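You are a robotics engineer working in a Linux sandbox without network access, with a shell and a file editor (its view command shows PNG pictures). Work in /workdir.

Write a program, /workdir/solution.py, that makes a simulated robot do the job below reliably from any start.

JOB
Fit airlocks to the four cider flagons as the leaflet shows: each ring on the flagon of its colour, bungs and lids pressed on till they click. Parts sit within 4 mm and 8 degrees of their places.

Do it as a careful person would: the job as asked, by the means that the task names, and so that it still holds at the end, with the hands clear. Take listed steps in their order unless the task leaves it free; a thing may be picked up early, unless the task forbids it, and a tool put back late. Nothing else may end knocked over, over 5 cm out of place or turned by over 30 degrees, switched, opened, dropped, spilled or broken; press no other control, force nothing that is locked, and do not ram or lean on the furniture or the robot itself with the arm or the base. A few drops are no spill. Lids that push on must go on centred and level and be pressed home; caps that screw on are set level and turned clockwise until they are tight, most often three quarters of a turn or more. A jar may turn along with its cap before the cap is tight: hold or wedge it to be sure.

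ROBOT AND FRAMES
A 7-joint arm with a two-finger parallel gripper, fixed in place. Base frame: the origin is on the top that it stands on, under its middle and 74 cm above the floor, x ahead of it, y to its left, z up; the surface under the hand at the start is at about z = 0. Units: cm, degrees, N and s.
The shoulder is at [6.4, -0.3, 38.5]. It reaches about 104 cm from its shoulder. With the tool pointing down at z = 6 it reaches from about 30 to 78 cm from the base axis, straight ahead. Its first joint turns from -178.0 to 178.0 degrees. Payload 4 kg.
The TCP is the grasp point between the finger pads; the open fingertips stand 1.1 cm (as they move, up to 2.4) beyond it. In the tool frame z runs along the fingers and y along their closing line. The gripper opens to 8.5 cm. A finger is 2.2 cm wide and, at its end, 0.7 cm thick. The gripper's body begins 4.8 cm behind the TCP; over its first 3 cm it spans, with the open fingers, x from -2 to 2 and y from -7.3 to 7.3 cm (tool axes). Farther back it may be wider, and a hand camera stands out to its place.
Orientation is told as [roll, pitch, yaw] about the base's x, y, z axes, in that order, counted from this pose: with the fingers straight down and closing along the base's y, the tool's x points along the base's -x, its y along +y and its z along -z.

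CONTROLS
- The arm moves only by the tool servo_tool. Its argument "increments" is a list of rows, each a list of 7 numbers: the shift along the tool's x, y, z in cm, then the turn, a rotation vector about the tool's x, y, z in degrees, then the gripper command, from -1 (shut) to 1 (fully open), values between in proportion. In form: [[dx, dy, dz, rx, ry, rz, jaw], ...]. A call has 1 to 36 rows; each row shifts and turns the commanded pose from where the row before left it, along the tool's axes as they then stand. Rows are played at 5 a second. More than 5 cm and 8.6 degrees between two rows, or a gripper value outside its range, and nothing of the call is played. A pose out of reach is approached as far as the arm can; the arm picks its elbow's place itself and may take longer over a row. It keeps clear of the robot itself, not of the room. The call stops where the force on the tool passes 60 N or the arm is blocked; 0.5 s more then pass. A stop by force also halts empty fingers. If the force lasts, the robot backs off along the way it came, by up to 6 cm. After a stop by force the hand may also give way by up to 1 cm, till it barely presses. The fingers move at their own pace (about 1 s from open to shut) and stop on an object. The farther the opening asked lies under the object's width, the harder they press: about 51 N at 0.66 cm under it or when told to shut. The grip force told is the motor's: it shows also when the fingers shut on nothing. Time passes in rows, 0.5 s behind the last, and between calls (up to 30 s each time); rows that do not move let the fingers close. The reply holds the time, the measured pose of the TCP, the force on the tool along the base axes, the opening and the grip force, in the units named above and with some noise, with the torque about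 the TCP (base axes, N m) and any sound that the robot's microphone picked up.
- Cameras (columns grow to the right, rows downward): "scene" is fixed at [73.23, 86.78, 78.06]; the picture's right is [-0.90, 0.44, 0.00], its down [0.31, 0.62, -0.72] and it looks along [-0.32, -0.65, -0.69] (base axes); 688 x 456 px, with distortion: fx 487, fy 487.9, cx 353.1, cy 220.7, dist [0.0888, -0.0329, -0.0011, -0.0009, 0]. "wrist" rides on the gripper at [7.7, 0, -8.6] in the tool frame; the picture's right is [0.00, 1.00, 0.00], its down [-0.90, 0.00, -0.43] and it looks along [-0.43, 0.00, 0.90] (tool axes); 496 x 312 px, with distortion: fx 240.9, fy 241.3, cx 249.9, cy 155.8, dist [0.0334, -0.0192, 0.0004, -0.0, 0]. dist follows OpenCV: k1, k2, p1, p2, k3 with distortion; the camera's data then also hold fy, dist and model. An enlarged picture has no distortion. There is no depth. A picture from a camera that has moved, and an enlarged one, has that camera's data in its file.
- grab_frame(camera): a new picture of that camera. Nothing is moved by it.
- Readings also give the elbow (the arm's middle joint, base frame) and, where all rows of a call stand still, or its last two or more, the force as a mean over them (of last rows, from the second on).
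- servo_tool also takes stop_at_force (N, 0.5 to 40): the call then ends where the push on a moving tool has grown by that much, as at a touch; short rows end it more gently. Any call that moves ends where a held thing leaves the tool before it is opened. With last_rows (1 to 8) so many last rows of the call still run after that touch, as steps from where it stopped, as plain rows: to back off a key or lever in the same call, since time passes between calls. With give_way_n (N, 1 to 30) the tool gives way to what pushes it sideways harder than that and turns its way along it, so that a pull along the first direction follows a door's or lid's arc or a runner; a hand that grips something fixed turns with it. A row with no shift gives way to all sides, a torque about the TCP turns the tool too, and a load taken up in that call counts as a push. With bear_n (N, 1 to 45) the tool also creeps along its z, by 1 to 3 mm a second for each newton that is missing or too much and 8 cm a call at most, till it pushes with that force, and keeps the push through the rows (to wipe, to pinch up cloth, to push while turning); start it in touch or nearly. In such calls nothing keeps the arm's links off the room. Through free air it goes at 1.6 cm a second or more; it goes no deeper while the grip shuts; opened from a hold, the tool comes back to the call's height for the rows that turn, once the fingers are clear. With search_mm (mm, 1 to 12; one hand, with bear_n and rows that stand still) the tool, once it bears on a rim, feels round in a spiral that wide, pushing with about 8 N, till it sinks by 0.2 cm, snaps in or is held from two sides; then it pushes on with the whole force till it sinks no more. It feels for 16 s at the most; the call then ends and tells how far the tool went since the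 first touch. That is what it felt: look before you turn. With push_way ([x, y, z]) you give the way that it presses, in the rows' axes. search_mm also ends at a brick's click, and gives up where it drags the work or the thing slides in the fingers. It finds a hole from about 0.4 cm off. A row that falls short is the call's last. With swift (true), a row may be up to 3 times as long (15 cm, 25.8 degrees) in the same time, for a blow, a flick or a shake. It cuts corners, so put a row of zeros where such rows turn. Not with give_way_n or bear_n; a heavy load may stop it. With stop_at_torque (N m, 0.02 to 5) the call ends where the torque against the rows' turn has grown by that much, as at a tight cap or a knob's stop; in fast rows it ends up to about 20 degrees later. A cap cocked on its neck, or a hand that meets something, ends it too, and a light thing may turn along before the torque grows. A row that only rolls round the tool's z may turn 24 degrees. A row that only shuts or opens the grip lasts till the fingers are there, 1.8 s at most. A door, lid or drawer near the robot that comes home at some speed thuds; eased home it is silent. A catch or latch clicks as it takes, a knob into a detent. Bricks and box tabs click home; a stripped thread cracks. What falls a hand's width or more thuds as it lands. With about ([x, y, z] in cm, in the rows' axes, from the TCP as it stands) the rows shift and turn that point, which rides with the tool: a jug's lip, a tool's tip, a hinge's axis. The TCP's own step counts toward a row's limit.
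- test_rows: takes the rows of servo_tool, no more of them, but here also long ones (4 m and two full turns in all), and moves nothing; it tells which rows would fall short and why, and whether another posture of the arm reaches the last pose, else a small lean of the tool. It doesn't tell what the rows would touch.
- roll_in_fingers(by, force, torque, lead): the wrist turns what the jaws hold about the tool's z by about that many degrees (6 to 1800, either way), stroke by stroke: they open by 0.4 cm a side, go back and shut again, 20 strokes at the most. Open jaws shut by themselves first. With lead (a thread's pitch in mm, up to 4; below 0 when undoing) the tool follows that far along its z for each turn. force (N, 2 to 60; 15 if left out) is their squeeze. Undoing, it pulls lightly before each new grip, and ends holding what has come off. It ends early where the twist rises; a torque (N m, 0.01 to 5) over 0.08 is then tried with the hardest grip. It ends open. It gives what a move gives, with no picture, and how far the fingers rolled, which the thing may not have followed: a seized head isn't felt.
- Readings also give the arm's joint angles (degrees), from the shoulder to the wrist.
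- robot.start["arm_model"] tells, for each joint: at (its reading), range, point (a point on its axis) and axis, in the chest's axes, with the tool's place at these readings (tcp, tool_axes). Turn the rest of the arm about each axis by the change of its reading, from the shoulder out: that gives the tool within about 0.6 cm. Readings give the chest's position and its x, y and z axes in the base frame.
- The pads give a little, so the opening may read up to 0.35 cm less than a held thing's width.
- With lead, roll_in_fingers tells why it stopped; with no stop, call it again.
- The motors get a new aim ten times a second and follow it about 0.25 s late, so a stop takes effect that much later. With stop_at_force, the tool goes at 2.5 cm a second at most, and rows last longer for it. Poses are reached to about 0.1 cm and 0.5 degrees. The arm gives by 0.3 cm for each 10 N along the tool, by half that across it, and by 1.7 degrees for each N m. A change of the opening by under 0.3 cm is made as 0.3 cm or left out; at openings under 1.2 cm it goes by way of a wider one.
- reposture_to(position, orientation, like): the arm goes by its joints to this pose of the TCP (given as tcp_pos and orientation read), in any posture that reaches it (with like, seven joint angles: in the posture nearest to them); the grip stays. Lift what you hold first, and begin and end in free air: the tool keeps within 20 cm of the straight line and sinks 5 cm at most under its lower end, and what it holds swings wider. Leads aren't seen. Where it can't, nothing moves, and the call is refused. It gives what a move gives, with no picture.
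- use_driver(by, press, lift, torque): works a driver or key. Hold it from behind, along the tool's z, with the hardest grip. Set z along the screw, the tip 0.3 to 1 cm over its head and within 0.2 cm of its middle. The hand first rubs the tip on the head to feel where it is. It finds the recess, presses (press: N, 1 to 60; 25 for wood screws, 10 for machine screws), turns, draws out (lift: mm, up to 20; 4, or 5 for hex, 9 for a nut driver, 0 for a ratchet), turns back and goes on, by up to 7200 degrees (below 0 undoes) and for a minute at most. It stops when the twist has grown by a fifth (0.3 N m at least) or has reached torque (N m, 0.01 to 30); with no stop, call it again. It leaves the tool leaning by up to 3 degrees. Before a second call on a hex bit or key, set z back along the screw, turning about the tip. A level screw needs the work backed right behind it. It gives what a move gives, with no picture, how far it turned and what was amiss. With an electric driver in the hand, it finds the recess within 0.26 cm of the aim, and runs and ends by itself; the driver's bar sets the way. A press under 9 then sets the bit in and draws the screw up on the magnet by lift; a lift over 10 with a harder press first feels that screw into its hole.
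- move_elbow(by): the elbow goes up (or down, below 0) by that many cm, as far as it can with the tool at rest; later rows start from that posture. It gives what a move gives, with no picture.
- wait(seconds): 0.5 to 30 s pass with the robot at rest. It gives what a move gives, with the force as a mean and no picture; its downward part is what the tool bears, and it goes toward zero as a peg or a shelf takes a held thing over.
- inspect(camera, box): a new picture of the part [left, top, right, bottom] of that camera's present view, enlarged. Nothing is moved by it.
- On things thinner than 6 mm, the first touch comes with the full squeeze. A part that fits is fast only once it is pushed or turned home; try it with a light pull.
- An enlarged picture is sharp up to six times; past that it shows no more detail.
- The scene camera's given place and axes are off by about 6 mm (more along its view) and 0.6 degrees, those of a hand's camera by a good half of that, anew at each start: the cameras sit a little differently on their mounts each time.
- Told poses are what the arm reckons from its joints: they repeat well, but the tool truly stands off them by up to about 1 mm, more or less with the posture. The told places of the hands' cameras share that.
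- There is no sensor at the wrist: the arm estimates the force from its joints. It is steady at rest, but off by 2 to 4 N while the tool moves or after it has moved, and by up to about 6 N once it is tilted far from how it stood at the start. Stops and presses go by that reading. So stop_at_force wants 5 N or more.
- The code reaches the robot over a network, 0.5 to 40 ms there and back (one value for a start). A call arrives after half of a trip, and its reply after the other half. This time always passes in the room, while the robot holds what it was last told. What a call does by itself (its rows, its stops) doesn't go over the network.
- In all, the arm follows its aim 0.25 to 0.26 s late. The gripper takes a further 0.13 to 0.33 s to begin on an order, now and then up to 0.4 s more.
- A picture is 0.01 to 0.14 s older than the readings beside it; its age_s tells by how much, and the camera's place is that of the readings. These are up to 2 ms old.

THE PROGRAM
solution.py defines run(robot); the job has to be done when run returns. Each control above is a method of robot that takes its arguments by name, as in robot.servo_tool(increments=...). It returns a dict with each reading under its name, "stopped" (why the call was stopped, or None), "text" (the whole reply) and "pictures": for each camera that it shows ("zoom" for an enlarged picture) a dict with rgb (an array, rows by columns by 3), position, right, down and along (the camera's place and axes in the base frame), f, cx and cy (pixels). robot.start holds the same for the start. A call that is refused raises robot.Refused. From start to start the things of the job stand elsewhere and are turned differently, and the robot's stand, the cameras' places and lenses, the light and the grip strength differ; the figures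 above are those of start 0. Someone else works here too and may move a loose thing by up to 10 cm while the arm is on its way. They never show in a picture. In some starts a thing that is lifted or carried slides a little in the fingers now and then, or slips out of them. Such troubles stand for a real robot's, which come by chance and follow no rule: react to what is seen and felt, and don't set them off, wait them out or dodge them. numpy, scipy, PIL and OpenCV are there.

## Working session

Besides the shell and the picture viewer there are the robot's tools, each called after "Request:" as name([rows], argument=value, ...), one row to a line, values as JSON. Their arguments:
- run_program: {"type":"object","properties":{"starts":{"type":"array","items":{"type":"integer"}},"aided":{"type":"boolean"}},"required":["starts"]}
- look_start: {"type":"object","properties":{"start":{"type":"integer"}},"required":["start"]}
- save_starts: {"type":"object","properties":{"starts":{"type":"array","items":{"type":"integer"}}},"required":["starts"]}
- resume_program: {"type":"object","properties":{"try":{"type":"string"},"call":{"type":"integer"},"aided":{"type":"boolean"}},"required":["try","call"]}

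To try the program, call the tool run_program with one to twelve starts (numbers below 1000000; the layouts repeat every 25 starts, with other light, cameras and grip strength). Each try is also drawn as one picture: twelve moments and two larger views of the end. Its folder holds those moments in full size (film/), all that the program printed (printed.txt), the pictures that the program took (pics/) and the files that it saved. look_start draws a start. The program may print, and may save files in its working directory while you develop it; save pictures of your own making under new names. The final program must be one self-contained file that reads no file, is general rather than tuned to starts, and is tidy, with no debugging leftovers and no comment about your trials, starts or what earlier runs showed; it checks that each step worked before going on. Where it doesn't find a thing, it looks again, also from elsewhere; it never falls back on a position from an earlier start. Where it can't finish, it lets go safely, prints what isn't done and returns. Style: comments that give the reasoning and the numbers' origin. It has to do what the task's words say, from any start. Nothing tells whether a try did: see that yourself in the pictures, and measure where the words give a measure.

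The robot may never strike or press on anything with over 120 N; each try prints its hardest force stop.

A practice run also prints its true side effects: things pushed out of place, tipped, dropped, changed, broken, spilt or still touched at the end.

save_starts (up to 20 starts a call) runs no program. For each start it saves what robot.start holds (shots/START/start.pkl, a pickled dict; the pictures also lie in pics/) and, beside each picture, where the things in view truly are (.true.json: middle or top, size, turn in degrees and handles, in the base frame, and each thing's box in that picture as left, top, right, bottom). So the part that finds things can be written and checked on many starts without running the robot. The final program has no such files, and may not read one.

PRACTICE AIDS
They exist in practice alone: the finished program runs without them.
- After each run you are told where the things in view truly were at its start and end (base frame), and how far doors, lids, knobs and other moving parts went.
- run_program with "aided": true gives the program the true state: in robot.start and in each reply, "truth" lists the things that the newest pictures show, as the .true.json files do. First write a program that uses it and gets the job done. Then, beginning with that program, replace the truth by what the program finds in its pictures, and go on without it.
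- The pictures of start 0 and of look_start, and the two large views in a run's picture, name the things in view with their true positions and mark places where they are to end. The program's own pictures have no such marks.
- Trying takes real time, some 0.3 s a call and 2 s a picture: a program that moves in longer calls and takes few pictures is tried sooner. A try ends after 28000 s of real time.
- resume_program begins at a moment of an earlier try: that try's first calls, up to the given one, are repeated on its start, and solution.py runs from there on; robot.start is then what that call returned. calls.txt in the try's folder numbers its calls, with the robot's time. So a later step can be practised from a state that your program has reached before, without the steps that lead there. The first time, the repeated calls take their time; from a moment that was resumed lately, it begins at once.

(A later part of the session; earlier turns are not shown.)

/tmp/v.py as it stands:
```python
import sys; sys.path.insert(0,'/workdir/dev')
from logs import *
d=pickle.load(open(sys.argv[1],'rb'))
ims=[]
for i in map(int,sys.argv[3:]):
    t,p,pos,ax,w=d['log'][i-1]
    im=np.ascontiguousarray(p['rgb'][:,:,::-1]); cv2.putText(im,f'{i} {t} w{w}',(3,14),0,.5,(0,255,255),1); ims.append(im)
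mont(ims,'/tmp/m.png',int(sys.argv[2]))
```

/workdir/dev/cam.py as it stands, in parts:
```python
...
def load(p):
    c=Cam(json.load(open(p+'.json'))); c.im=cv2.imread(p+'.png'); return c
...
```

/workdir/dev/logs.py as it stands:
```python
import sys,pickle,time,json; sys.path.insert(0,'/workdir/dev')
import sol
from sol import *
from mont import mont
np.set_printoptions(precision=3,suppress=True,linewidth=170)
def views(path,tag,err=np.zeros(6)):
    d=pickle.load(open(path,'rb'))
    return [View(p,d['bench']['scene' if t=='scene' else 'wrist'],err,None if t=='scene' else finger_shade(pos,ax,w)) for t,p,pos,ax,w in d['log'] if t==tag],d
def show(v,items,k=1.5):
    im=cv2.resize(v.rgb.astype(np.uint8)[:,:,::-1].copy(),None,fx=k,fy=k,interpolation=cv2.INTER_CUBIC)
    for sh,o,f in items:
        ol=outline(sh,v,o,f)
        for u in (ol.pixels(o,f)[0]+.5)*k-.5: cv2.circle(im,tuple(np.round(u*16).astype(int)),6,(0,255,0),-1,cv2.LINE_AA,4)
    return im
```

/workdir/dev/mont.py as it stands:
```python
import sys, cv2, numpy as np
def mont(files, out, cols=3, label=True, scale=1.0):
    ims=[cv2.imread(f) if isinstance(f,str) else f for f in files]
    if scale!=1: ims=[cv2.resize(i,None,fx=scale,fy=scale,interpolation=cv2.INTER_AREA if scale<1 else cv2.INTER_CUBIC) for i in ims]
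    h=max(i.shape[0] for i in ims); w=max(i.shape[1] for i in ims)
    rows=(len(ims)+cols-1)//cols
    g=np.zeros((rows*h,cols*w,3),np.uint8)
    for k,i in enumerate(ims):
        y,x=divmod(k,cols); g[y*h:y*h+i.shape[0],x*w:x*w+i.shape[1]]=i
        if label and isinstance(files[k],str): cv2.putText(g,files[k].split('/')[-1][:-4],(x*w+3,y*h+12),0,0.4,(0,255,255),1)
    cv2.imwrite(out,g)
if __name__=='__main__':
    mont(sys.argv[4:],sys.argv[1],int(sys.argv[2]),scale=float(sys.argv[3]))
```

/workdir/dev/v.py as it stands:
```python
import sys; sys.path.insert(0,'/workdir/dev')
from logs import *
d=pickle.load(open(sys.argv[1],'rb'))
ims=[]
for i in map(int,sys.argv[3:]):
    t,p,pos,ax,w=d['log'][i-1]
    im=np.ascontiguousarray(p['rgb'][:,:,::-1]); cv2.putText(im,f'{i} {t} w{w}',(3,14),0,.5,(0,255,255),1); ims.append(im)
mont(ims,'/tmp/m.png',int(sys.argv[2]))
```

```bash
cd /workdir && for s in 3 6 8 9 10 11 12 30; do echo "== $s"; grep -E "DROP" runs/011_start$s/dev.txt | cut -c1-230; done; ls runs/011_start3; cat runs/011_start9/dev.txt | tail -22 | cut -c1-220
```

```text
== 3
[284|38] DROP bung from [14.0, 0.0, 20.0] [('cup', [23.6, 7.1, 1.7], 90), ('bung', [27.4, 0.6, 1.6], 71)]
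[425|56] DROP bung from [14.0, 1.0, 19.0] [('bell', [33.3, 11.8, 1.7], 0), ('bung', [32.0, -0.4, 1.6], 71), ('bung', [33.2, 4.2, 1.6], 71), ('leaflet', [-2.9, -36.3, 13.3], 0)]
[986|158] DROP bell from [22.0, 3.0, 29.0] [('bell', [22.3, 2.4, 1.1], 90), ('bung', [32.0, -0.3, 1.6], 71)]
[1013|160] DROP bell from [-7.0, 2.0, 28.0] [('bell', [22.3, 2.4, 1.1], 90), ('bell', [18.1, 119.7, -72.9], 90), ('bung', [32.0, -0.3, 1.6], 71)]
[1054|165] DROP bell from [-12.0, -11.0, 23.0] [('bell', [22.3, 2.4, 1.1], 90), ('bell', [3.2, -7.7, 1.1], 90), ('bung', [32.0, -0.3, 1.6], 71)]
== 6
[128|17] DROP yellow ring from [-32.0, -1.0, 16.0] [('ring', [-32.1, -0.9, 0.6], 0)]
[157|20] DROP yellow ring from [-16.0, -2.0, 22.0] [('ring', [-165.6, -17.0, -71.3], 90)]
[204|25] DROP red ring from [12.0, 3.0, 22.0] [('ring', [12.6, 27.7, 0.6], 0)]
[336|42] DROP green ring from [-24.0, -5.0, 22.0] [('ring', [-30.3, -6.7, 0.6], 0)]
[380|48] DROP green ring from [-30.0, -7.0, 12.0] [('ring', [-29.4, -6.8, 0.6], 0)]
[429|55] DROP green ring from [-16.0, 3.0, 18.0] [('ring', [-18.8, 22.6, 0.6], 0)]
[807|108] DROP bung from [1.0, 3.0, 20.0] [('bung', [-8.3, 9.1, 1.6], 71)]
[832|110] DROP bung from [18.0, -15.0, 14.0] [('bung', [-8.3, 9.1, 1.6], 71)]
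[914|119] DROP bung from [-15.0, 0.0, 20.0] [('bung', [-2.5, 31.4, 1.6], 71), ('lid', [-9.6, 19.7, 0.7], 0), ('bung', [-8.3, 9.1, 1.6], 71)]
[1853|264] DROP cup from [39.0, 4.0, 34.0] [('cup', [29.2, 12.5, 1.7], 90), ('cup', [39.0, 22.5, 1.7], 90), ('bung', [-2.4, 31.4, 1.6], 71), ('bung', [-8.3, 9.1, 1.6], 71)]
[1877|266] DROP cup from [25.0, -18.0, 29.0] [('cup', [29.2, 12.5, 1.7], 90), ('cup', [39.0, 22.5, 1.7], 90), ('cup', [20.6, -19.9, 1.7], 90), ('bung', [-2.4, 31.4, 1.6], 71), ('bung', [-8.3, 9.1, 1.6], 71)]
[2008|282] DROP bell from [-27.0, -1.0, 15.0] [('bell', [-28.3, 1.4, 1.1], 90), ('cup', [20.6, -19.9, 1.7], 90), ('bung', [-2.5, 31.4, 1.6], 71), ('bung', [-8.3, 9.1, 1.6], 71)]
== 8
[174|24] DROP red ring from [10.0, 2.0, 22.0] [('ring', [9.6, -17.1, 0.6], 0), ('bell', [12.1, -21.2, 1.7], 0)]
[210|28] DROP red ring from [10.0, -13.0, 22.0] [('ring', [9.7, -14.2, 0.6], 0)]
[394|61] DROP red ring from [14.0, 0.0, 16.0] [('ring', [14.1, 0.3, 11.0], 0)]
[647|103] DROP bung from [17.0, 4.0, 22.0] [('ring', [14.1, 0.3, 11.0], 0), ('bell', [21.3, 10.9, 1.7], 0), ('bung', [44.7, 25.8, 1.6], 71)]
[860|125] DROP cup from [3.0, -6.0, 23.0] [('ring', [14.1, 0.2, 11.0], 0), ('cup', [7.8, -18.5, 1.7], 90), ('bung', [44.7, 25.8, 1.6], 71)]
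[883|127] DROP cup from [1.0, 1.0, 24.0] [('ring', [14.1, 0.2, 11.0], 0), ('cup', [7.8, -18.5, 1.7], 90), ('cup', [15.0, 7.7, 1.7], 90), ('bung', [44.7, 25.8, 1.6], 71)]
[980|138] DROP cup from [16.0, -5.0, 27.0] [('ring', [14.0, 0.3, 11.0], 0), ('cup', [-0.2, -9.0, 1.7], 90), ('cup', [6.1, -20.4, 1.7], 91), ('bell', [3.0, -19.6, 1.7], 0)]
[1032|145] DROP cup from [6.0, 6.0, 28.0] [('ring', [14.0, 0.3, 11.0], 0), ('cup', [-68.6, -11.5, -72.3], 90), ('cup', [6.1, -20.4, 1.7], 91)]
[1324|183] DROP bell from [13.0, -21.0, 28.0] [('ring', [14.0, 0.3, 11.0], 0), ('bell', [34.2, -31.0, 1.1], 90)]
[1346|185] DROP bell from [21.0, 11.0, 12.0] [('ring', [14.0, 0.3, 11.0], 0), ('bell', [34.2, -31.0, 1.1], 90), ('bell', [23.3, 8.7, 1.1], 90)]
== 9
[558|63] DROP cup from [5.0, 0.0, 23.0] [('cup', [4.6, -0.1, 15.1], 0)]
[639|74] DROP cup from [5.0, -4.0, 24.0] [('bell', [-4.4, -7.5, 1.7], 0), ('cup', [-1.5, -15.7, 1.7], 90), ('cup', [4.6, -0.1, 15.1], 0)]
[707|83] DROP cup from [-2.0, -14.0, 28.0] [('cup', [-0.8, -21.6, 1.7], 90), ('cup', [4.6, -0.1, 15.1], 0)]
[1327|158] DROP bell from [-4.0, -8.0, 13.0] [('bell', [-2.2, -7.6, 1.1], 90)]
[1361|161] DROP bell from [-11.0, 17.0, 20.0] [('bell', [-14.9, 16.5, 1.1], 90)]
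[1614|201] DROP lid from [-39.0, 1.0, 10.0] []
[1638|203] DROP lid from [-27.0, 4.0, 21.0] [('bell', [-14.9, 16.5, 1.1], 90), ('lid', [-26.8, 5.1, 0.7], 180)]
[1659|205] DROP lid from [-19.0, 1.0, 24.0] [('bell', [-14.9, 16.5, 1.1], 90)]
== 10
[180|24] DROP red ring from [-28.0, -28.0, 22.0] [('ring', [-29.3, -29.2, 0.6], 180)]
[207|27] DROP red ring from [-21.0, -28.0, 22.0] [('ring', [-24.2, -17.0, 0.6], 0)]
[276|35] DROP green ring from [-32.0, -17.0, 10.0] [('ring', [-31.6, -17.1, 0.6], 0)]
[299|38] DROP green ring from [-10.0, 2.0, 20.0] [('bell', [-11.1, 8.2, 1.7], 0), ('ring', [-7.2, 9.5, 0.6], 180)]
[534|64] DROP bung from [18.0, 13.0, 22.0] []
[571|70] DROP bung from [4.0, -9.0, 16.0] []
[1189|206] DROP cup from [29.0, 2.0, 28.0] []
[1210|208] DROP cup from [14.0, 3.0, 35.0] []
[1235|210] DROP cup from [16.0, -14.0, 21.0] []
[1282|216] DROP cup from [15.0, 24.0, 25.0] []
[1323|221] DROP cup from [16.0, 25.0, 25.0] []
[1506|241] DROP lid from [1.0, -13.0, 12.0] []
[1532|243] DROP lid from [-27.0, -7.0, 20.0] []
[1632|253] DROP lid from [-37.0, -6.0, 25.0] []
[1660|256] DROP lid from [-46.0, -10.0, 12.0] []
[1817|268] DROP lid from [-32.0, -21.0, 30.0] []
[1848|271] DROP lid from [-20.0, -17.0, 29.0] []
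== 11
[212|29] DROP blue ring from [-1.0, -2.0, 22.0] [('ring', [21.1, -17.4, 0.6], 0)]
[251|33] DROP yellow ring from [-10.0, -1.0, 22.0] [('ring', [22.0, -17.4, 0.6], 0), ('ring', [15.6, -17.1, 0.6], 180)]
[367|50] DROP yellow ring from [7.0, -14.0, 22.0] [('ring', [7.5, -14.2, 0.6], 180)]
[610|88] DROP yellow ring from [2.0, -10.0, 22.0] [('ring', [2.4, -13.8, 1.3], 16)]
[936|137] DROP bung from [8.0, 6.0, 22.0] [('cup', [14.9, 31.8, 1.7], 90), ('bung', [20.7, 21.5, 1.6], 71)]
[958|139] DROP bung from [-12.0, 5.0, 20.0] [('cup', [14.9, 31.8, 1.7], 90), ('bung', [20.7, 21.5, 1.6], 71)]
== 12
[138|17] DROP yellow ring from [-19.0, -12.0, 22.0] [('ring', [-19.7, -11.5, 0.6], 0)]
[286|36] DROP green ring from [-14.0, 1.0, 18.0] [('ring', [-40.1, 15.5, 2.7], 90)]
[723|98] DROP cup from [30.0, 11.0, 28.0] [('cup', [30.5, 10.8, 3.9], 0)]
[744|100] DROP cup from [11.0, -18.0, 17.0] [('cup', [30.5, 10.8, 3.9], 0), ('cup', [10.6, -18.2, 3.9], 0)]
[977|125] DROP bell from [20.0, 6.0, 28.0] [('cup', [30.5, 10.8, 3.9], 0), ('bell', [9.4, 26.6, 1.7], 180)]
[1003|127] DROP bell from [-7.0, -8.0, 28.0] [('cup', [30.5, 10.8, 3.9], 0), ('bell', [9.4, 26.6, 1.7], 180), ('ring', [-40.1, 15.5, 2.7], 90), ('bell', [-9.4, -13.7, 1.1], 90)]
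[1039|132] DROP bell from [6.0, -1.0, 28.0] [('cup', [30.5, 10.8, 3.9], 0), ('bell', [9.4, 26.6, 1.7], 180), ('bell', [-2.5, -12.9, 1.1], 90)]
[1255|163] DROP lid from [-21.0, -8.0, 28.0] [('bell', [9.4, 26.6, 1.7], 180), ('ring', [-40.1, 15.5, 2.7], 90), ('lid', [-20.6, -11.2, 0.7], 180)]
[1280|165] DROP lid from [-43.0, 5.0, 12.0] [('bell', [9.4, 26.6, 1.7], 180), ('ring', [-40.1, 15.5, 2.7], 90), ('lid', [-20.6, -11.2, 0.7], 180)]
[1304|167] DROP lid from [-45.0, -22.0, 12.0] [('bell', [9.4, 26.6, 1.7], 180), ('lid', [-20.6, -11.2, 0.7], 180)]
== 30
[117|16] DROP blue ring from [-15.0, -4.0, 22.0] [('ring', [-41.6, -16.5, 0.6], 180)]
[393|49] DROP bung from [18.0, 3.0, 22.0] [('bell', [21.4, 3.3, 1.7], 0), ('bung', [28.4, 6.0, 1.5], 180)]
[847|144] DROP cup from [32.0, -29.0, 14.0] [('cup', [31.6, -20.9, 1.7], 90), ('bung', [36.1, 24.2, 1.6], 72)]
[911|152] DROP cup from [1.0, 0.0, 24.0] [('cup', [31.7, -20.8, 1.7], 90), ('cup', [-10.5, -9.9, 1.7], 91)]
[1222|183] DROP bell from [22.0, 3.0, 15.0] [('cup', [31.7, -20.8, 1.7], 90), ('bell', [28.3, 3.1, 1.1], 90)]
[1284|190] DROP bell from [-2.0, -19.0, 18.0] [('cup', [31.7, -20.8, 1.7], 90), ('bell', [28.3, 3.1, 1.1], 90), ('bell', [-4.9, -7.6, 1.0], 90)]
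[1461|233] DROP lid from [-17.0, -13.0, 28.0] [('bell', [28.3, 3.1, 1.1], 90)]
calls.txt
dev.txt
film
film.png
log.pkl
pics
printed.txt
solution.py
<run_path>.Trouble: the lid doesn't go on

During handling of the above exception, another exception occurred:

Traceback (most recent call last):
  File "solution.py", line 1700, in run
    try: _run(Spy(robot))
         ~~~~^^^^^^^^^^^^
  File "solution.py", line 1648, in run
    fitter.step(shape)
    ~~~~~~~~~~~^^^^^^^
  File "solution.py", line 1636, in step
    self.empty_hand()
    ~~~~~~~~~~~~~~~^^
  File "solution.py", line 1610, in empty_hand
    self.put_down(self.berths(self.held))
    ~~~~~~~~~~~~~^^^^^^^^^^^^^^^^^^^^^^^^
  File "solution.py", line 1441, in put_down
    raise Trouble(f"there is no place to put the {self.held} down")
<run_path>.Trouble: there is no place to put the lid down

[1789|219] real 1701.99 cpu 199.3 [4, 4, 3, 3]
```

```bash
cd /workdir && for s in 4 5; do echo "== $s"; grep -nE "TROUBLE|HEARD" -B2 -A3 runs/010_start$s/dev.txt | cut -c1-260 | head -60; done
```

```text
== 4
10-[149|22] hover blue ring [38.97 -7.74 -0.  ] [-0.02 -0.03  0.  ] [0. 0. 1.] 0.92 [-0.13  0.   -0.99]
11-[159|22] grip None [-0.07  0.06  0.03] 5.26 21.0 [0.1 0.2 1.1]
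12:[166|22] HEARD heard: thud [51.83 15.07 22.18]
13:[166|22] TROUBLE the part has left the fingers [51.83 15.07 22.18] ['heard: thud', 'stopped in row 21: the held thing left the tool; the commanded pose is now the measured one']
14-[166|22] plan red ring [29.45 30.46 -0.  ] [0. 0. 1.] 1.0 2.76
15-[173|24] hover red ring [29.54 30.46 -0.  ] [-0.   -0.03  0.  ] [0. 0. 1.] 0.84 [ 0.13  0.   -0.99]
16-[184|24] grip None [-0.08  0.02  0.06] 5.33 16.9 [1.4 1.4 1.6]
--
54-[408|51] hover bung [38.13 37.1  -0.  ] [ 0.08 -0.05  0.  ] [-0. -0.  1.] 0.96 [ 0.  0. -1.]
55-[418|51] grip None [ 0.    0.02 -0.01] 3.13 0.0 [0.4 0.2 1.3]
56:[422|51] TROUBLE the fingers didn't get the bung [38.19 37.01 13.85] []
57-[422|51] plan bung [59.65 47.93 -0.  ] [0. 0. 1.] 0.97 0.52
58-[431|53] hover bung [59.5  48.05 -0.  ] [ 0.08 -0.03  0.  ] [-0. -0.  1.] 0.97 [ 0.  0. -1.]
59-[441|53] grip None [ 0.05 -0.01 -0.02] 3.38 11.7 [0.7 1.6 2.1]
--
65-[486|57] fitted bung [-0.01  0.04  0.14] [ 0.01 -0.    1.  ] 0.97
66-[486|57] plan bung [38.21 37.05  0.  ] [-0. -0.  1.] 0.99 0.26
67:[490|58] TROUBLE the bung isn't as it was seen before [38.21 36.97 13.82] []
68-[490|58] plan bung [32.6 41.7 -0. ] [0. 0. 1.] 1.02 0.21
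69-[493|60] hover bung [32.6 41.7 -0. ] [ 0.1  -0.07  0.  ] [-0. -0.  1.] 0.97 [ 0.  0. -1.]
70-[503|60] grip None [ 0.06 -0.02  0.08] 3.38 12.7 [1.  0.2 2. ]
--
165-[1026|126] hover lid [56.27  1.2  -0.  ] [-0.08 -0.02  0.  ] [-0.  0.  1.] 0.94 [ 0.  0. -1.]
166-[1036|126] grip None [ 0.03 -0.06  0.06] 4.07 21.2 [0.2 0.7 2.1]
167:[1041|126] HEARD heard: thud [60.08 12.87 28.19]
168:[1041|126] TROUBLE the part has left the fingers [60.08 12.87 28.19] ['heard: thud', 'stopped in row 13: the held thing left the tool; the commanded pose is now the measured one']
169-[1041|126] search -3.43 -15.46
170-[1046|127] plan lid [61.14  9.55 -0.  ] [0. 0. 1.] 0.91 0.49
171-[1051|129] hover lid [60.95  9.53 -0.  ] [ 0.08 -0.1   0.  ] [-0.  0.  1.] 0.95 [ 0.  0. -1.]
== 5
111-[788|94] hover cup [52.16 41.3   1.7 ] [ 0.03 -0.03 -0.  ] [-0.71  0.7   0.  ] 0.71 [-0.61  0.   -0.79]
112-[798|94] grip None [ 0.01  0.08 -0.13] 3.27 22.0 [ 1.9 -0.7 -0.2]
113:[801|94] TROUBLE the part has left the fingers [47.11 46.31 12.35] ['stopped in row 10: the held thing left the tool; the commanded pose is now the measured one']
114-[801|94] search 35.95 27.41
115-[812|97] plan cup [47.34 44.35  1.7 ] [-0.77  0.64  0.  ] 0.83 7.71
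116-[818|99] hover cup [47.27 44.47  1.7 ] [ 0.12  0.   -0.  ] [-0.78  0.62  0.  ] 0.65 [-0.61  0.   -0.79]
117-[829|99] grip None [-0.03 -0.01 -0.04] 3.36 25.2 [ 0.9 -1.8 -1.1]
118:[831|99] TROUBLE the part has left the fingers [41.77 48.87  8.59] ['stopped in row 6: the held thing left the tool; the commanded pose is now the measured one']
119-[831|99] search 33.99 33.0
120-[843|102] plan cup [43.18 46.09  1.7 ] [-0.81  0.59  0.  ] 0.89 7.7
121-[850|104] hover cup [43.12 46.12  1.7 ] [ 0.04  0.01 -0.  ] [-0.81  0.58  0.  ] 0.68 [-0.61  0.   -0.79]
--
148-[997|121] plan bell [43.42 -5.87  0.  ] [0. 0. 1.] 1.1 inf
149-[997|121] detour bell 27 inf
150:[1018|123] TROUBLE the fingers can't get at the bell [43.76 -7.23 14.21] []
151-[1018|123] plan bell [43.41 -5.79  0.  ] [0. 0. 1.] 1.07 inf
152-[1018|123] detour bell 27 inf
153:[1042|125] TROUBLE the fingers can't get at the bell [43.73 -7.23 14.27] []
154-[1042|125] plan bell [43.41 -5.8   0.  ] [0. 0. 1.] 1.08 inf
155-[1042|125] detour bell 27 inf
156:[1065|127] TROUBLE the fingers can't get at the bell [43.74 -7.18 14.19] []
157-[1065|127] plan bell [43.4  -5.81  0.  ] [0. 0. 1.] 1.08 inf
158-[1065|127] detour bell 27 inf
159:[1089|129] TROUBLE the fingers can't get at the bell [43.69 -7.17 14.22] []
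160-[1089|129] plan bell [43.39 -5.73  0.  ] [0. 0. 1.] 1.08 inf
161-[1089|129] detour bell 27 inf
162:[1112|131] TROUBLE the fingers can't get at the bell [43.71 -7.19 14.15] []
163-[1112|131] plan bell [43.38 -5.74  0.  ] [0. 0. 1.] 1.08 inf
164-[1112|131] detour bell 27 inf
165:[1137|133] TROUBLE the fingers can't get at the bell [43.74 -7.16 14.17] []
166-[1137|133] plan bell [43.38 -5.75  0.  ] [0. 0. 1.] 1.07 inf
167-[1137|133] detour bell 27 inf
168:[1161|135] TROUBLE the fingers can't get at the bell [43.84 -7.05 14.06] []
169-[1161|135] plan bell [43.36 -5.77  0.  ] [0. 0. 1.] 1.05 inf
170-[1161|135] detour bell 27 inf
171:[1185|137] TROUBLE the fingers can't get at the bell [43.8  -7.01 14.07] []
172-[1185|137] plan bell [43.44 -5.79  0.  ] [0. 0. 1.] 1.07 inf
173-[1185|137] detour bell 27 inf
174:[1209|139] TROUBLE the fingers can't get at the bell [43.83 -7.01 14.13] []
175-[1209|139] plan bell [43.43 -5.8   0.  ] [0. 0. 1.] 1.07 inf
176-[1209|139] detour bell 27 inf
177:[1234|141] TROUBLE the fingers can't get at the bell [43.81 -7.02 14.24] []
178-[1234|141] plan bell [43.42 -5.81  0.  ] [0. 0. 1.] 1.11 inf
179-[1234|141] detour bell 27 inf
180:[1258|143] TROUBLE the fingers can't get at the bell [43.83 -7.06 14.25] []
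181-[1258|143] plan bell [43.42 -5.81  0.  ] [0. 0. 1.] 1.1 inf
182-[1258|143] detour bell 27 inf
183:[1282|145] TROUBLE the fingers can't get at the bell [43.86 -6.98 14.31] []
184-[1282|145] plan lid [49.45 -8.73 -0.  ] [0. 0. 1.] 0.95 0.34
185-[1285|147] hover lid [49.45 -8.73 -0.  ] [-0.04 -0.12 -0.  ] [0. 0. 1.] 0.94 [ 0.  0. -1.]
186-[1296|147] grip None [-0.02 -0.04  0.11] 4.05 20.9 [-0.2  0.5  0.7]
```

```bash
cd /workdir; sed -n '/^\[284|/,$p' runs/011_start3/dev.txt | grep -vE "^\S+ (held|target|down|fitted|press|feel|grip)" | cut -c1-170 | head -60
```

```text
[284|38] DROP bung from [14.0, 0.0, 20.0] [('cup', [23.6, 7.1, 1.7], 90), ('bung', [27.4, 0.6, 1.6], 71)]
[290|38] TROUBLE the part has left the fingers [61.57 21.85 19.63] []
[290|38] search 14.02 0.06
[290|38] search 14.02 14.06
[295|39] search 14.02 -13.94
[318|43] search 30.02 0.06
[330|46] plan bung [52.46 23.94  0.  ] [0. 0. 1.] 1.03 2.13
[338|48] hover bung [52.42 24.1   0.  ] [-0.05 -0.11  0.  ] [0. 0. 1.] 0.99 [ 0.13  0.   -0.99]
[404|54] plan bung [70.73 29.71  1.8 ] [-0.03  1.    0.  ] 0.58 11.16
[412|56] hover bung [70.73 29.71  1.8 ] [ 0.15  0.47 -0.49] [-0.09  0.94  0.33] 0.86 [ 0.99  0.   -0.13]
[425|56] DROP bung from [14.0, 1.0, 19.0] [('bell', [33.3, 11.8, 1.7], 0), ('bung', [32.0, -0.4, 1.6], 71), ('bung', [33.2, 4.2, 1.6], 71), ('leaflet', [-2.9, -36.3, 13.3
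[433|56] TROUBLE the part has left the fingers [60.7  22.98 19.44] []
[433|56] search 14.2 1.46
[433|56] search 14.2 15.46
[439|57] search 14.2 -12.54
[443|58] search 30.2 1.46
[454|61] plan bung [71.94 36.41  1.8 ] [0.17 0.98 0.  ] 0.63 12.84
[462|63] hover bung [71.94 36.41  1.8 ] [ 0.07  0.4  -0.52] [0.19 0.93 0.33] 0.89 [ 1.  0. -0.]
[540|68] plan bung [66.4  50.12  0.  ] [0. 0. 1.] 1.0 1.42
[547|70] hover bung [66.38 50.01  0.  ] [ 0.   -0.01  0.  ] [ 0. -0.  1.] 0.99 [ 0.26  0.   -0.97]
[602|74] plan bung [74.33 33.64 -0.  ] [0. 0. 1.] 0.62 3.34
[613|76] hover bung [74.33 33.64 -0.  ] [0.09 0.21 0.  ] [ 0. -0.  1.] 0.21 [ 0.26  0.   -0.97]
[613|76] TROUBLE the bung isn't there [72.   35.42 14.2 ] []
[613|76] search 30.99 2.23
[625|79] plan bung [74.27 33.61 -0.  ] [0. 0. 1.] 0.62 3.28
[631|81] hover bung [74.27 33.61 -0.  ] [-0.02  0.06  0.  ] [-0. -0.  1.] 0.2 [ 0.26  0.   -0.97]
[631|81] TROUBLE the bung isn't there [71.98 35.38 14.27] []
[631|81] search 30.95 2.22
[643|84] plan bung [74.27 33.67 -0.  ] [0. 0. 1.] 0.6 3.18
[648|86] hover bung [74.27 33.67 -0.  ] [-0.02 -0.02  0.  ] [ 0. -0.  1.] 0.2 [ 0.26  0.   -0.97]
[648|86] TROUBLE the bung isn't there [71.93 35.48 14.24] []
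[648|86] search 30.98 2.32
[660|89] plan bung [74.05 33.17 -0.  ] [0. 0. 1.] 0.61 3.34
[666|91] hover bung [74.05 33.17 -0.  ] [-0.04 -0.02 -0.  ] [ 0. -0.  1.] 0.18 [ 0.38  0.   -0.92]
[666|91] TROUBLE the bung isn't there [73.68 33.55 14.26] []
[666|91] search 30.85 -0.28
[678|94] plan bung [74.28 33.62 -0.  ] [0. 0. 1.] 0.61 3.27
[684|96] hover bung [74.28 33.62 -0.  ] [-0.01  0.04  0.  ] [-0.  0.  1.] 0.18 [ 0.26  0.   -0.97]
[684|96] TROUBLE the bung isn't there [71.97 35.39 14.24] []
[684|96] search 30.95 2.23
[696|99] plan bung [74.29 33.67 -0.  ] [0. 0. 1.] 0.61 3.24
[702|101] hover bung [74.29 33.67 -0.  ] [ 0.12  0.2  -0.  ] [0. 0. 1.] 0.24 [ 0.26  0.   -0.97]
[702|101] TROUBLE the bung isn't there [72.01 35.48 14.23] []
[702|101] search 31.04 2.26
[714|104] plan bung [74.29 33.61 -0.  ] [0. 0. 1.] 0.62 3.32
[719|106] hover bung [74.29 33.61 -0.  ] [-0.02  0.06 -0.  ] [ 0. -0.  1.] 0.19 [ 0.26  0.   -0.97]
[719|106] TROUBLE the bung isn't there [71.99 35.46 14.25] []
[719|106] search 31.01 2.26
[731|109] plan bung [74.26 33.63 -0.  ] [0. 0. 1.] 0.6 3.21
[736|111] hover bung [74.26 33.63 -0.  ] [0.45 0.36 0.  ] [0. 0. 1.] 0.24 [ 0.26  0.   -0.97]
[736|111] TROUBLE the bung isn't there [73.97 33.88 14.23] []
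[736|111] search 31.29 -0.25
[749|114] plan bung [74.26 33.68 -0.  ] [0. 0. 1.] 0.6 3.15
[755|116] hover bung [74.26 33.68 -0.  ] [ 0.01 -0.02 -0.  ] [0. 0. 1.] 0.2 [ 0.26  0.   -0.97]
[755|116] TROUBLE the bung isn't there [71.99 35.53 14.23] []
[755|116] search 31.06 2.31
[766|119] plan bung [74.08 33.28 -0.  ] [0. 0. 1.] 0.59 3.25
[773|121] hover bung [74.08 33.28 -0.  ] [ 0.05  0.14 -0.  ] [-0. -0.  1.] 0.17 [ 0.38  0.   -0.92]
[773|121] TROUBLE the bung isn't there [73.68 33.67 14.24] []
[773|121] search 30.94 -0.2
```

```bash
cd /workdir && python3 dev/v.py runs/011_start3/log.pkl 3 55 56 63 75 76 79
```

```text
(no output)
```

View /tmp/m.png

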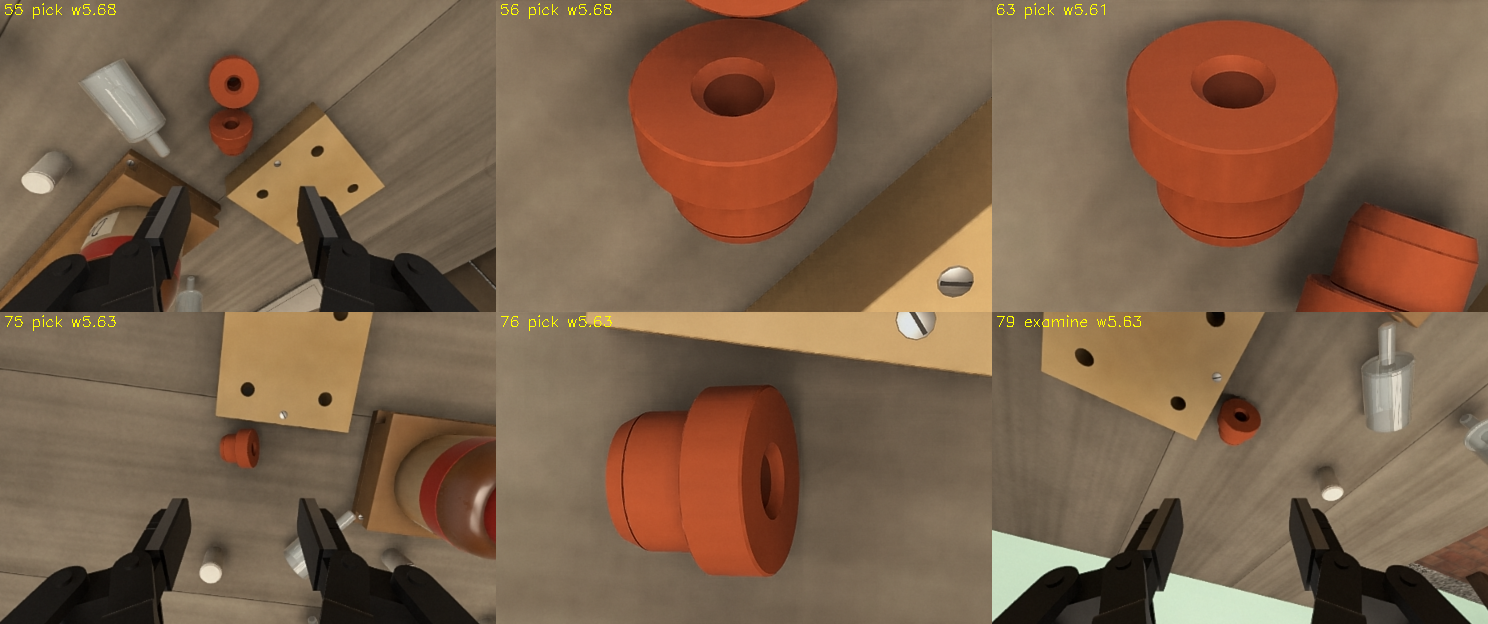

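```bash
cd /workdir && for s in 3 6 8 9 12 30; do echo "== $s"; grep -E "hover (bell|lid)" runs/011_start$s/dev.txt | awk '{print}' | cut -c1-150 | awk 'NR%1==0' | grep -vE "0\.(8|9)[0-9]* \[" | head -7; done; echo; sed -n '/^\[1638|/,$p' runs/011_start9/dev.txt | cut -c1-170 | head -32
```

```text
== 3
[1139|179] hover bell [66.08 29.01  0.  ] [0.07 0.02 0.  ] [ 0. -0.  1.] 0.32 [-0.13  0.   -0.99]
[1156|182] hover bell [59.59  7.7   0.  ] [ 0.17 -0.04  0.  ] [ 0. -0.  1.] 0.31 [-0.13  0.   -0.99]
[1172|185] hover bell [59.13  7.97  0.  ] [ 0.16  0.01 -0.  ] [ 0. -0.  1.] 0.35 [-0.13  0.   -0.99]
[1187|188] hover bell [59.68  7.74  0.  ] [ 0.08 -0.07 -0.  ] [-0. -0.  1.] 0.32 [-0.13  0.   -0.99]
[1201|191] hover bell [59.17  7.95  0.  ] [ 0.11  0.02 -0.  ] [ 0. -0.  1.] 0.36 [-0.13  0.   -0.99]
[1215|194] hover bell [59.63  7.73  0.  ] [ 0.15 -0.08 -0.  ] [ 0. -0.  1.] 0.33 [-0.13  0.   -0.99]
[1229|197] hover bell [59.63  7.7   0.  ] [-0.02  0.06  0.  ] [ 0. -0.  1.] 0.32 [-0.13  0.   -0.99]
== 6
[2017|284] hover bell [ 47.41 -20.75  -0.  ] [ 0.09 -0.13  0.  ] [ 0. -0.  1.] 1.0 [ 0.  0. -1.]
== 8
[1362|187] hover bell [40.91 -8.06 -0.  ] [-0.06 -0.05  0.  ] [-0. -0.  1.] 1.0 [ 0.  0. -1.]
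[1401|192] hover bell [67.86  0.24  0.  ] [-0.05  0.02  0.  ] [-0. -0.  1.] 1.0 [ 0.  0. -1.]
== 9
[1442|171] hover bell [22.26 20.22  0.  ] [ 0.12  0.1  -0.  ] [0. 0. 1.] 0.29 [-0.26  0.   -0.97]
[1456|174] hover bell [22.27 20.22  0.  ] [0.09 0.07 0.  ] [-0. -0.  1.] 0.32 [-0.26  0.   -0.97]
[1471|177] hover bell [22.23 20.32  0.  ] [ 0.05  0.08 -0.  ] [-0.  0.  1.] 0.31 [-0.26  0.   -0.97]
[1485|180] hover bell [22.26 20.3   0.  ] [ 0.03  0.13 -0.  ] [ 0. -0.  1.] 0.33 [-0.26  0.   -0.97]
[1500|183] hover bell [22.25 20.26  0.  ] [ 0.02  0.13 -0.  ] [ 0. -0.  1.] 0.33 [-0.26  0.   -0.97]
[1514|186] hover bell [22.24 20.24  0.  ] [ 0.04  0.14 -0.  ] [ 0. -0.  1.] 0.32 [-0.26  0.   -0.97]
[1528|189] hover bell [22.26 20.33  0.  ] [0.04 0.05 0.  ] [ 0. -0.  1.] 0.34 [-0.26  0.   -0.97]
== 12
[929|120] hover bell [64.04 -3.36  0.  ] [ 0.06 -0.04  0.  ] [ 0. -0.  1.] 1.0 [ 0.  0. -1.]
[965|125] hover bell [47.32 18.29 -0.  ] [ 0.07 -0.01  0.  ] [-0. -0.  1.] 1.0 [ 0.  0. -1.]
[990|127] hover bell [ 37.61 -17.76  -0.  ] [-0.21 -0.03  0.  ] [ 0. -0.  1.] 1.0 [-0.13  0.   -0.99]
[1026|132] hover bell [54.24  0.12 -0.  ] [-0.02 -0.22  0.  ] [ 0. -0.  1.] 1.0 [ 0.  0. -1.]
[1071|137] hover bell [ 40.31 -18.11   0.  ] [-0.13  0.17 -0.  ] [-0. -0.  1.] 0.24 [ 0.13  0.   -0.99]
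[1088|142] hover bell [ 44.7  -12.92   0.  ] [-0.13 -0.04 -0.  ] [-0. -0.  1.] 0.3 [ 0.  0. -1.]
[1096|145] hover bell [ 40.39 -18.5    0.  ] [ 0.03 -0.08 -0.  ] [ 0. -0.  1.] 0.42 [ 0.  0. -1.]
== 30
[1301|194] hover bell [59.06 23.06  0.  ] [ 0.05  0.13 -0.  ] [0. 0. 1.] 0.23 [ 0.  0. -1.]
[1313|198] hover bell [59.21 24.62  0.  ] [-0.13 -0.04  0.  ] [0. 0. 1.] 0.27 [ 0.  0. -1.]
[1331|203] hover bell [58.83 23.81 -0.  ] [-0.04 -0.02 -0.  ] [0. 0. 1.] 0.43 [ 0.  0. -1.]
[1337|206] hover bell [58.9 23.8  0. ] [-0.12 -0.02 -0.  ] [ 0. -0.  1.] 0.37 [ 0.  0. -1.]
[1344|209] hover bell [58.91 23.8   0.  ] [-0.17 -0.02  0.  ] [-0.  0.  1.] 0.4 [ 0.  0. -1.]
[1350|212] hover bell [58.92 23.84  0.  ] [-0.17 -0.02 -0.  ] [-0. -0.  1.] 0.43 [ 0.  0. -1.]
[1356|215] hover bell [58.9 23.8  0. ] [-0.03  0.01 -0.  ] [-0. -0.  1.] 0.38 [ 0.  0. -1.]

[1638|203] DROP lid from [-27.0, 4.0, 21.0] [('bell', [-14.9, 16.5, 1.1], 90), ('lid', [-26.8, 5.1, 0.7], 180)]
[1644|203] TROUBLE the part has left the fingers [22.66  2.71 21.33] ['stops so far: 1, the hardest at 60 N']
[1644|203] plan lid [18.26 -5.01  0.  ] [0. 0. 1.] 0.89 4.51
[1646|205] hover lid [18.26 -5.01  0.  ] [-0.03  0.02  0.  ] [-0. -0.  1.] 0.9 [-0.5   0.   -0.87]
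[1657|205] grip None [ 0.07  0.04 -0.04] 4.09 32.1 [-2.9  0.7  2.8]
[1659|205] DROP lid from [-19.0, 1.0, 24.0] [('bell', [-14.9, 16.5, 1.1], 90)]
[1668|205] TROUBLE the part has left the fingers [30.69  6.12 24.29] ['stops so far: 1, the hardest at 60 N']
[1668|205] plan lid [21.93  3.97  0.  ] [0. 0. 1.] 0.98 4.87
[1673|207] hover lid [22.03  3.98  0.  ] [-0.16 -0.04  0.  ] [-0. -0.  1.] 0.73 [-0.38  0.   -0.92]
[1684|207] grip None [-0.03  0.06  0.01] 4.03 31.6 [-2.8 -0.5  1. ]
[1692|208] target 4 -1.5 [-0.11  0.04  0.02] 0.87
[1694|209] held lid [-0.03 -0.04  0.27] 6.58 0.42 4.03
[1694|209] held lid [-0.54 -0.04  1.01] 0.75 0.53 4.03
[1700|209] down stopped in row 7: the force on the tool changed by as much as was aske [-0.02  0.02  0.61] [0.3 0.1 0.4] 4.03 4
[1703|210] target 4 -1.5 [-0.01 -0.01  0.01] 0.89
[1705|211] held lid [-0.09 -0.08  0.06] 0.29 0.65 4.03
[1709|211] down stopped in row 7: the force on the tool changed by as much as was aske [ 0.02 -0.02  0.61] [-0.2  0.1  1.2] 4.03 4
[1726|211] feel [0.19 0.13 0.51] [-0.7 -1.5  5.1] ['the tool went since the first touch: [0.18, 0.15, -0.11]', 'stops so far: 1, the hardest at 60 N']
[1726|212] held lid [-0.24  0.02  0.18] 2.17 0.51 4.03
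[1726|212] held lid [-0.24  0.01  0.17] 2.18 0.51 4.03
[1732|213] target 4 -1.5 [0.03 0.01 0.01] 0.89
[1735|214] held lid [-0.09  0.07 -0.09] 0.61 0.63 4.03
[1740|214] down stopped in row 7: the force on the tool changed by as much as was aske [0.02 0.05 0.6 ] [ 0.2 -0.3  0.7] 4.03 4
[1757|214] feel [ 0.2  -0.13  0.59] [ 1.5 -0.2 10.3] ['the tool went since the first touch: [0.2, -0.2, -0.05]', 'stops so far: 1, the hardest at 60 N']
[1757|215] held lid [-0.   -0.03 -0.  ] 0.2 0.64 4.03
[1761|216] target 4 -1.5 [ 0.01 -0.02 -0.  ] 0.84
[1765|217] held lid [ 0.    0.   -0.05] 0.22 0.65 4.03
[1770|217] down stopped in row 7: the force on the tool changed by as much as was aske [-0.   -0.02  0.61] [-0.4 -0.3  0.8] 4.03 4
[1787|217] feel [0.27 0.14 0.59] [-1.   1.9  9.4] ['the tool went since the first touch: [0.24, 0.17, -0.03]', 'stops so far: 1, the hardest at 60 N']
[1787|218] held lid [-0.03 -0.02  0.01] 0.54 0.67 4.09
[1789|218] TROUBLE the lid doesn't go on [34.98  8.83 25.83] ['stops so far: 1, the hardest at 60 N']
[1789|219] held lid [-0.01  0.01  0.  ] 0.2 0.67 4.09
```

```bash
cd /workdir && cat > dev/v2.py <<'EOF'
import sys; sys.path.insert(0,'/workdir/dev')
from logs import *
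# v2.py COLS run:start:idx,idx ...
ims=[]
for a in sys.argv[2:]:
    r,s,idx=a.split(':'); d=pickle.load(open(f'runs/{r}_start{s}/log.pkl','rb'))
    for i in map(int,idx.split(',')):
        t,p,pos,ax,w=d['log'][i-1]
        im=np.ascontiguousarray(p['rgb'][:,:,::-1]); cv2.putText(im,f's{s} {i} {t}',(3,14),0,.5,(0,255,255),1); ims.append(im)
mont(ims,'/tmp/m.png',int(sys.argv[1]))
EOF
python3 dev/v2.py 3 011:3:179,182 011:9:171,205,207,209 011:12:137,142 011:30:194; grep -n "60 N" runs/011_start9/dev.txt | head -2 | cut -c1-200; grep -B3 -A1 -n "press" runs/011_start9/dev.txt | grep -E "press" | cut -c1-200
```

```text
167:[1049|127] down stopped in row 8: the force on the tool passed its limit at 60 N (the  [ 0.16 -0.05  4.28] [ -9.5  -4.9 -53.4] 3.33 4
177:[1096|130] feel [-0.19 -0.21  1.84] [  5.    3.3 -20.1] ['the tool went since the first touch: [-0.21, -0.1, 0.01]', 'stops so far: 1, the hardest at 60 N']
37:[335|39] press 0 [ 0.    0.02 -0.22] 35.9 1 top 13.8 None
46:[395|45] press 0 [ 0.02  0.04 -0.29] 29.8 1 top 13.79 None
57:[464|52] press 0 [ 0.05  0.02 -0.07] 26.0 1 top 13.8 None
68:[533|59] press 0 [ 0.03  0.06 -0.28] 40.0 1 top 13.78 None
```

View /tmp/m.png

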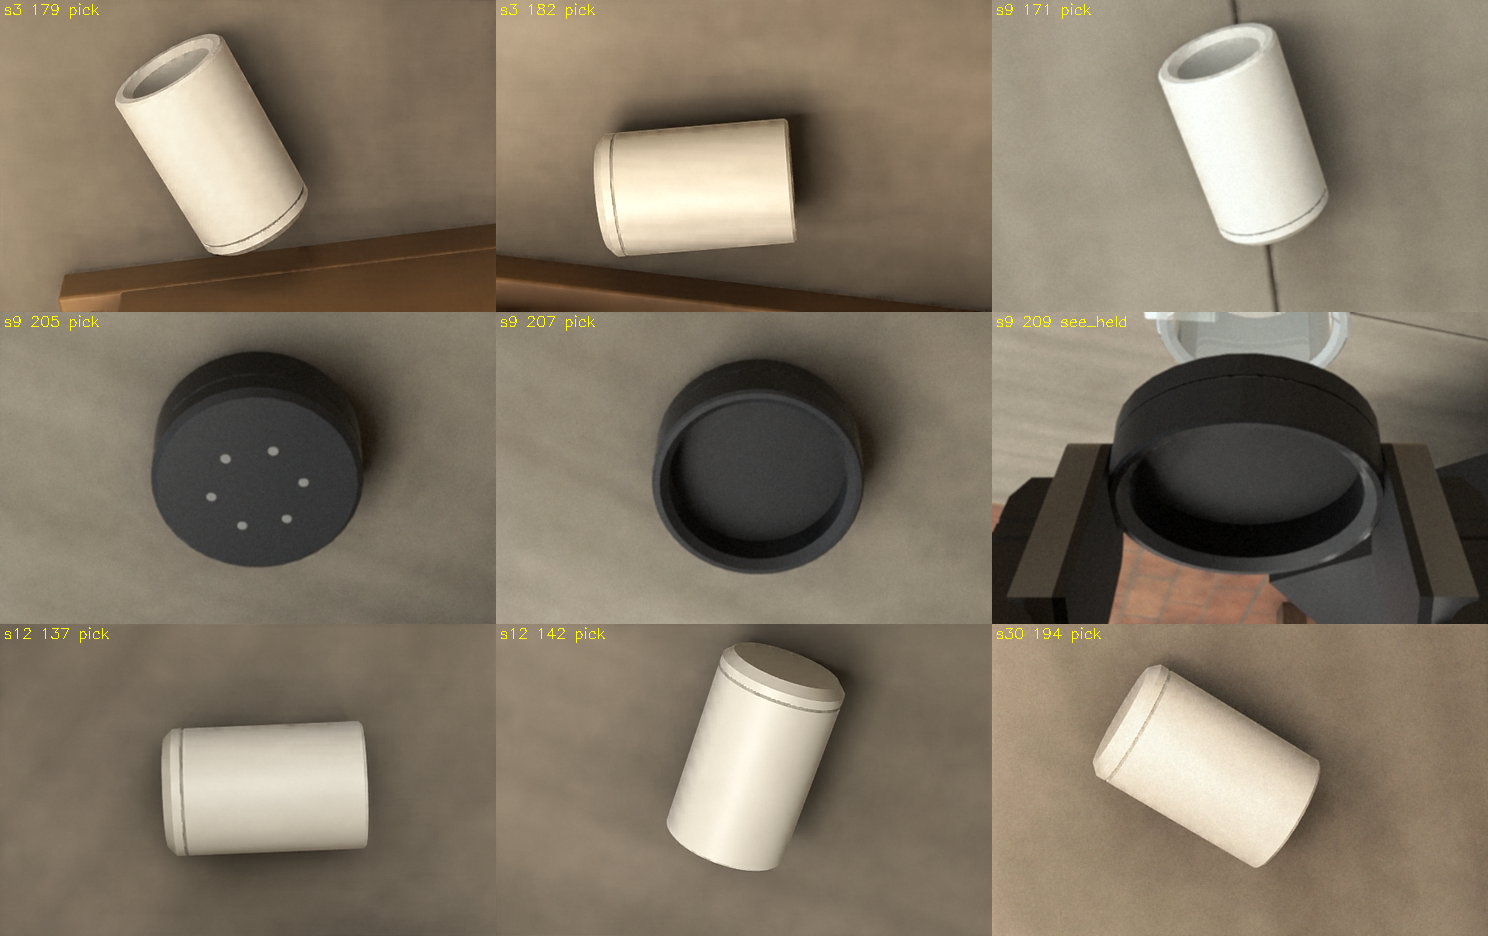

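```bash
cd /workdir && for s in 6 8 9 10 11 12 30; do echo "== $s"; grep -E "TROUBLE" runs/011_start$s/dev.txt | sed -E 's/^\S+ TROUBLE //; s/ \[.*//' | sort | uniq -c | sort -rn | tr '\n' ';'; echo; done; grep -n -B4 "no clear way" runs/011_start6/dev.txt | cut -c1-200 | head -12;  grep -n -B12 "doesn't go on" runs/011_start10/dev.txt | cut -c1-170 | head -14; grep -n -B9 "doesn't go on" runs/011_start12/dev.txt | cut -c1-170 | head -12
```

```text
== 6
     12 the part has left the fingers;     11 the bung isn't there;      2 the bung isn't as it was seen before;      2 no clear way for the hand;      1 the cup isn't as it was seen before;
== 8
     12 the fingers can't get at the cup;     10 the part has left the fingers;      5 the fingers can't get at the red ring;      4 there is less room round the red ring than it seemed;      1 there is less room round the blue ring than it seemed;
== 9
      9 the part has left the fingers;      9 the bell isn't there;      5 the bell isn't as it was seen before;      2 the cup doesn't go on;      1 the lid doesn't go on;      1 the cup isn't as it was seen before;
== 10
     18 the part has left the fingers;     11 the bung isn't there;      3 the bung isn't as it was seen before;      1 the lid doesn't go on;
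== 11
     14 the fingers can't get at the bung;     11 the fingers can't get at the yellow ring;      6 the part has left the fingers;      1 the fingers met something by the red ring;
== 12
     10 the part has left the fingers;      9 the bell isn't as it was seen before;      3 the bell isn't there;      1 the bell doesn't go on;
== 30
     15 the bung isn't there;     10 the bell isn't there;      7 the part has left the fingers;      3 the bell isn't as it was seen before;      1 the fingers didn't get the lid;      1 the fingers didn't get the bell;      1 the cup isn't as it was seen before;
327-[2049|287] fitted bell [0.21 0.   0.04] [-0.03 -0.01  1.  ] 0.96
328-[2070|288] STRAIGHTEN [ 33.05 -69.55  18.08] [ 32.81 -69.68  18.54] []
329-[2085|289] plan lid [ 93.16 -15.23   2.05] [0.98 0.21 0.  ] 0.59 inf
330-[2085|289] plan lid [61.35 -4.21 -0.  ] [0. 0. 1.] 0.96 0.71
331:[2085|289] TROUBLE no clear way for the hand [ 32.89 -69.56  18.1 ] []
332-[2085|289] plan lid [ 93.16 -15.23   2.05] [0.98 0.21 0.  ] 0.59 inf
333-[2085|289] plan lid [23.71 12.15 -0.  ] [0. 0. 1.] 0.93 3.44
334:[2085|289] TROUBLE no clear way for the hand [ 32.89 -69.56  18.1 ] []
308-[1709|260] held lid [-0.02  0.02 -0.  ] 0.13 0.86 4.05
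309-[1714|260] down stopped in row 9: the force on the tool changed by as much as was aske [0.01 0.07 0.63] [ 0.7  0.3 -1. ] 4.05 3
310-[1731|260] feel [0.26 0.24 0.38] [-4.3 -2.3  9.1] ['the tool went since the first touch: [0.24, 0.15, -0.25]']
311-[1731|261] held lid [ 0.27 -0.01 -0.04] 1.64 0.83 4.05
312-[1737|262] held lid [-0.02  0.05 -0.02] 0.08 0.88 4.05
313-[1741|262] down stopped in row 8: the force on the tool changed by as much as was aske [0.09 0.   0.63] [ 0.8 -1.5  0.5] 4.05 3
314-[1758|262] feel [ 0.03 -0.23  0.36] [ 1.1 -0.9  6.9] ['the tool went since the first touch: [-0.06, -0.24, -0.27]']
315-[1758|263] held lid [ 0.29 -0.07 -0.05] 0.24 0.88 4.05
316-[1764|264] held lid [ 0.02  0.03 -0.03] 0.3 0.85 4.05
317-[1768|264] down stopped in row 7: the force on the tool changed by as much as was aske [0.05 0.03 0.69] [-2.   0.8  0.2] 4.05 3
318-[1785|264] feel [ 0.22 -0.22  0.33] [-1.6 -1.2  6.9] ['the tool went since the first touch: [0.19, -0.26, -0.34]']
319-[1785|265] held lid [ 0.31 -0.01 -0.06] 0.51 0.84 4.05
320:[1787|265] TROUBLE the lid doesn't go on [60.6  30.18 24.03] []
201-[1155|153] plan bell [ 43.05 -12.96   1.07] [ 0.98 -0.21  0.  ] 0.6 10.01
202-[1166|154] TROUBLE the bell isn't as it was seen before [ 47.27 -13.6   12.79] []
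203-[1166|154] plan bell [ 41.81 -18.86   1.07] [-0.98  0.21  0.  ] 0.93 13.76
204-[1178|155] TROUBLE the bell isn't as it was seen before [ 38.35 -18.65  12.85] []
205-[1178|155] plan bell [ 45.93 -14.21   1.07] [-0.77  0.64  0.  ] 0.77 16.66
206-[1188|157] hover bell [ 45.85 -14.06   1.07] [-0.13 -0.07  0.  ] [-0.75  0.66 -0.  ] 0.82 [-1.  0. -0.]
207-[1198|157] grip None [-0.05  0.03 -0.  ] 2.07 33.9 [ 0.7  0.4 -1.3]
208-[1210|158] target 4 -1.5 [-0.28 -0.58  0.01] 0.36
209-[1212|159] held bell [ 0.04  0.09 -0.19] 6.12 0.68 2.07
210:[1212|159] TROUBLE the bell doesn't go on [33.8  -7.   24.97] []
```

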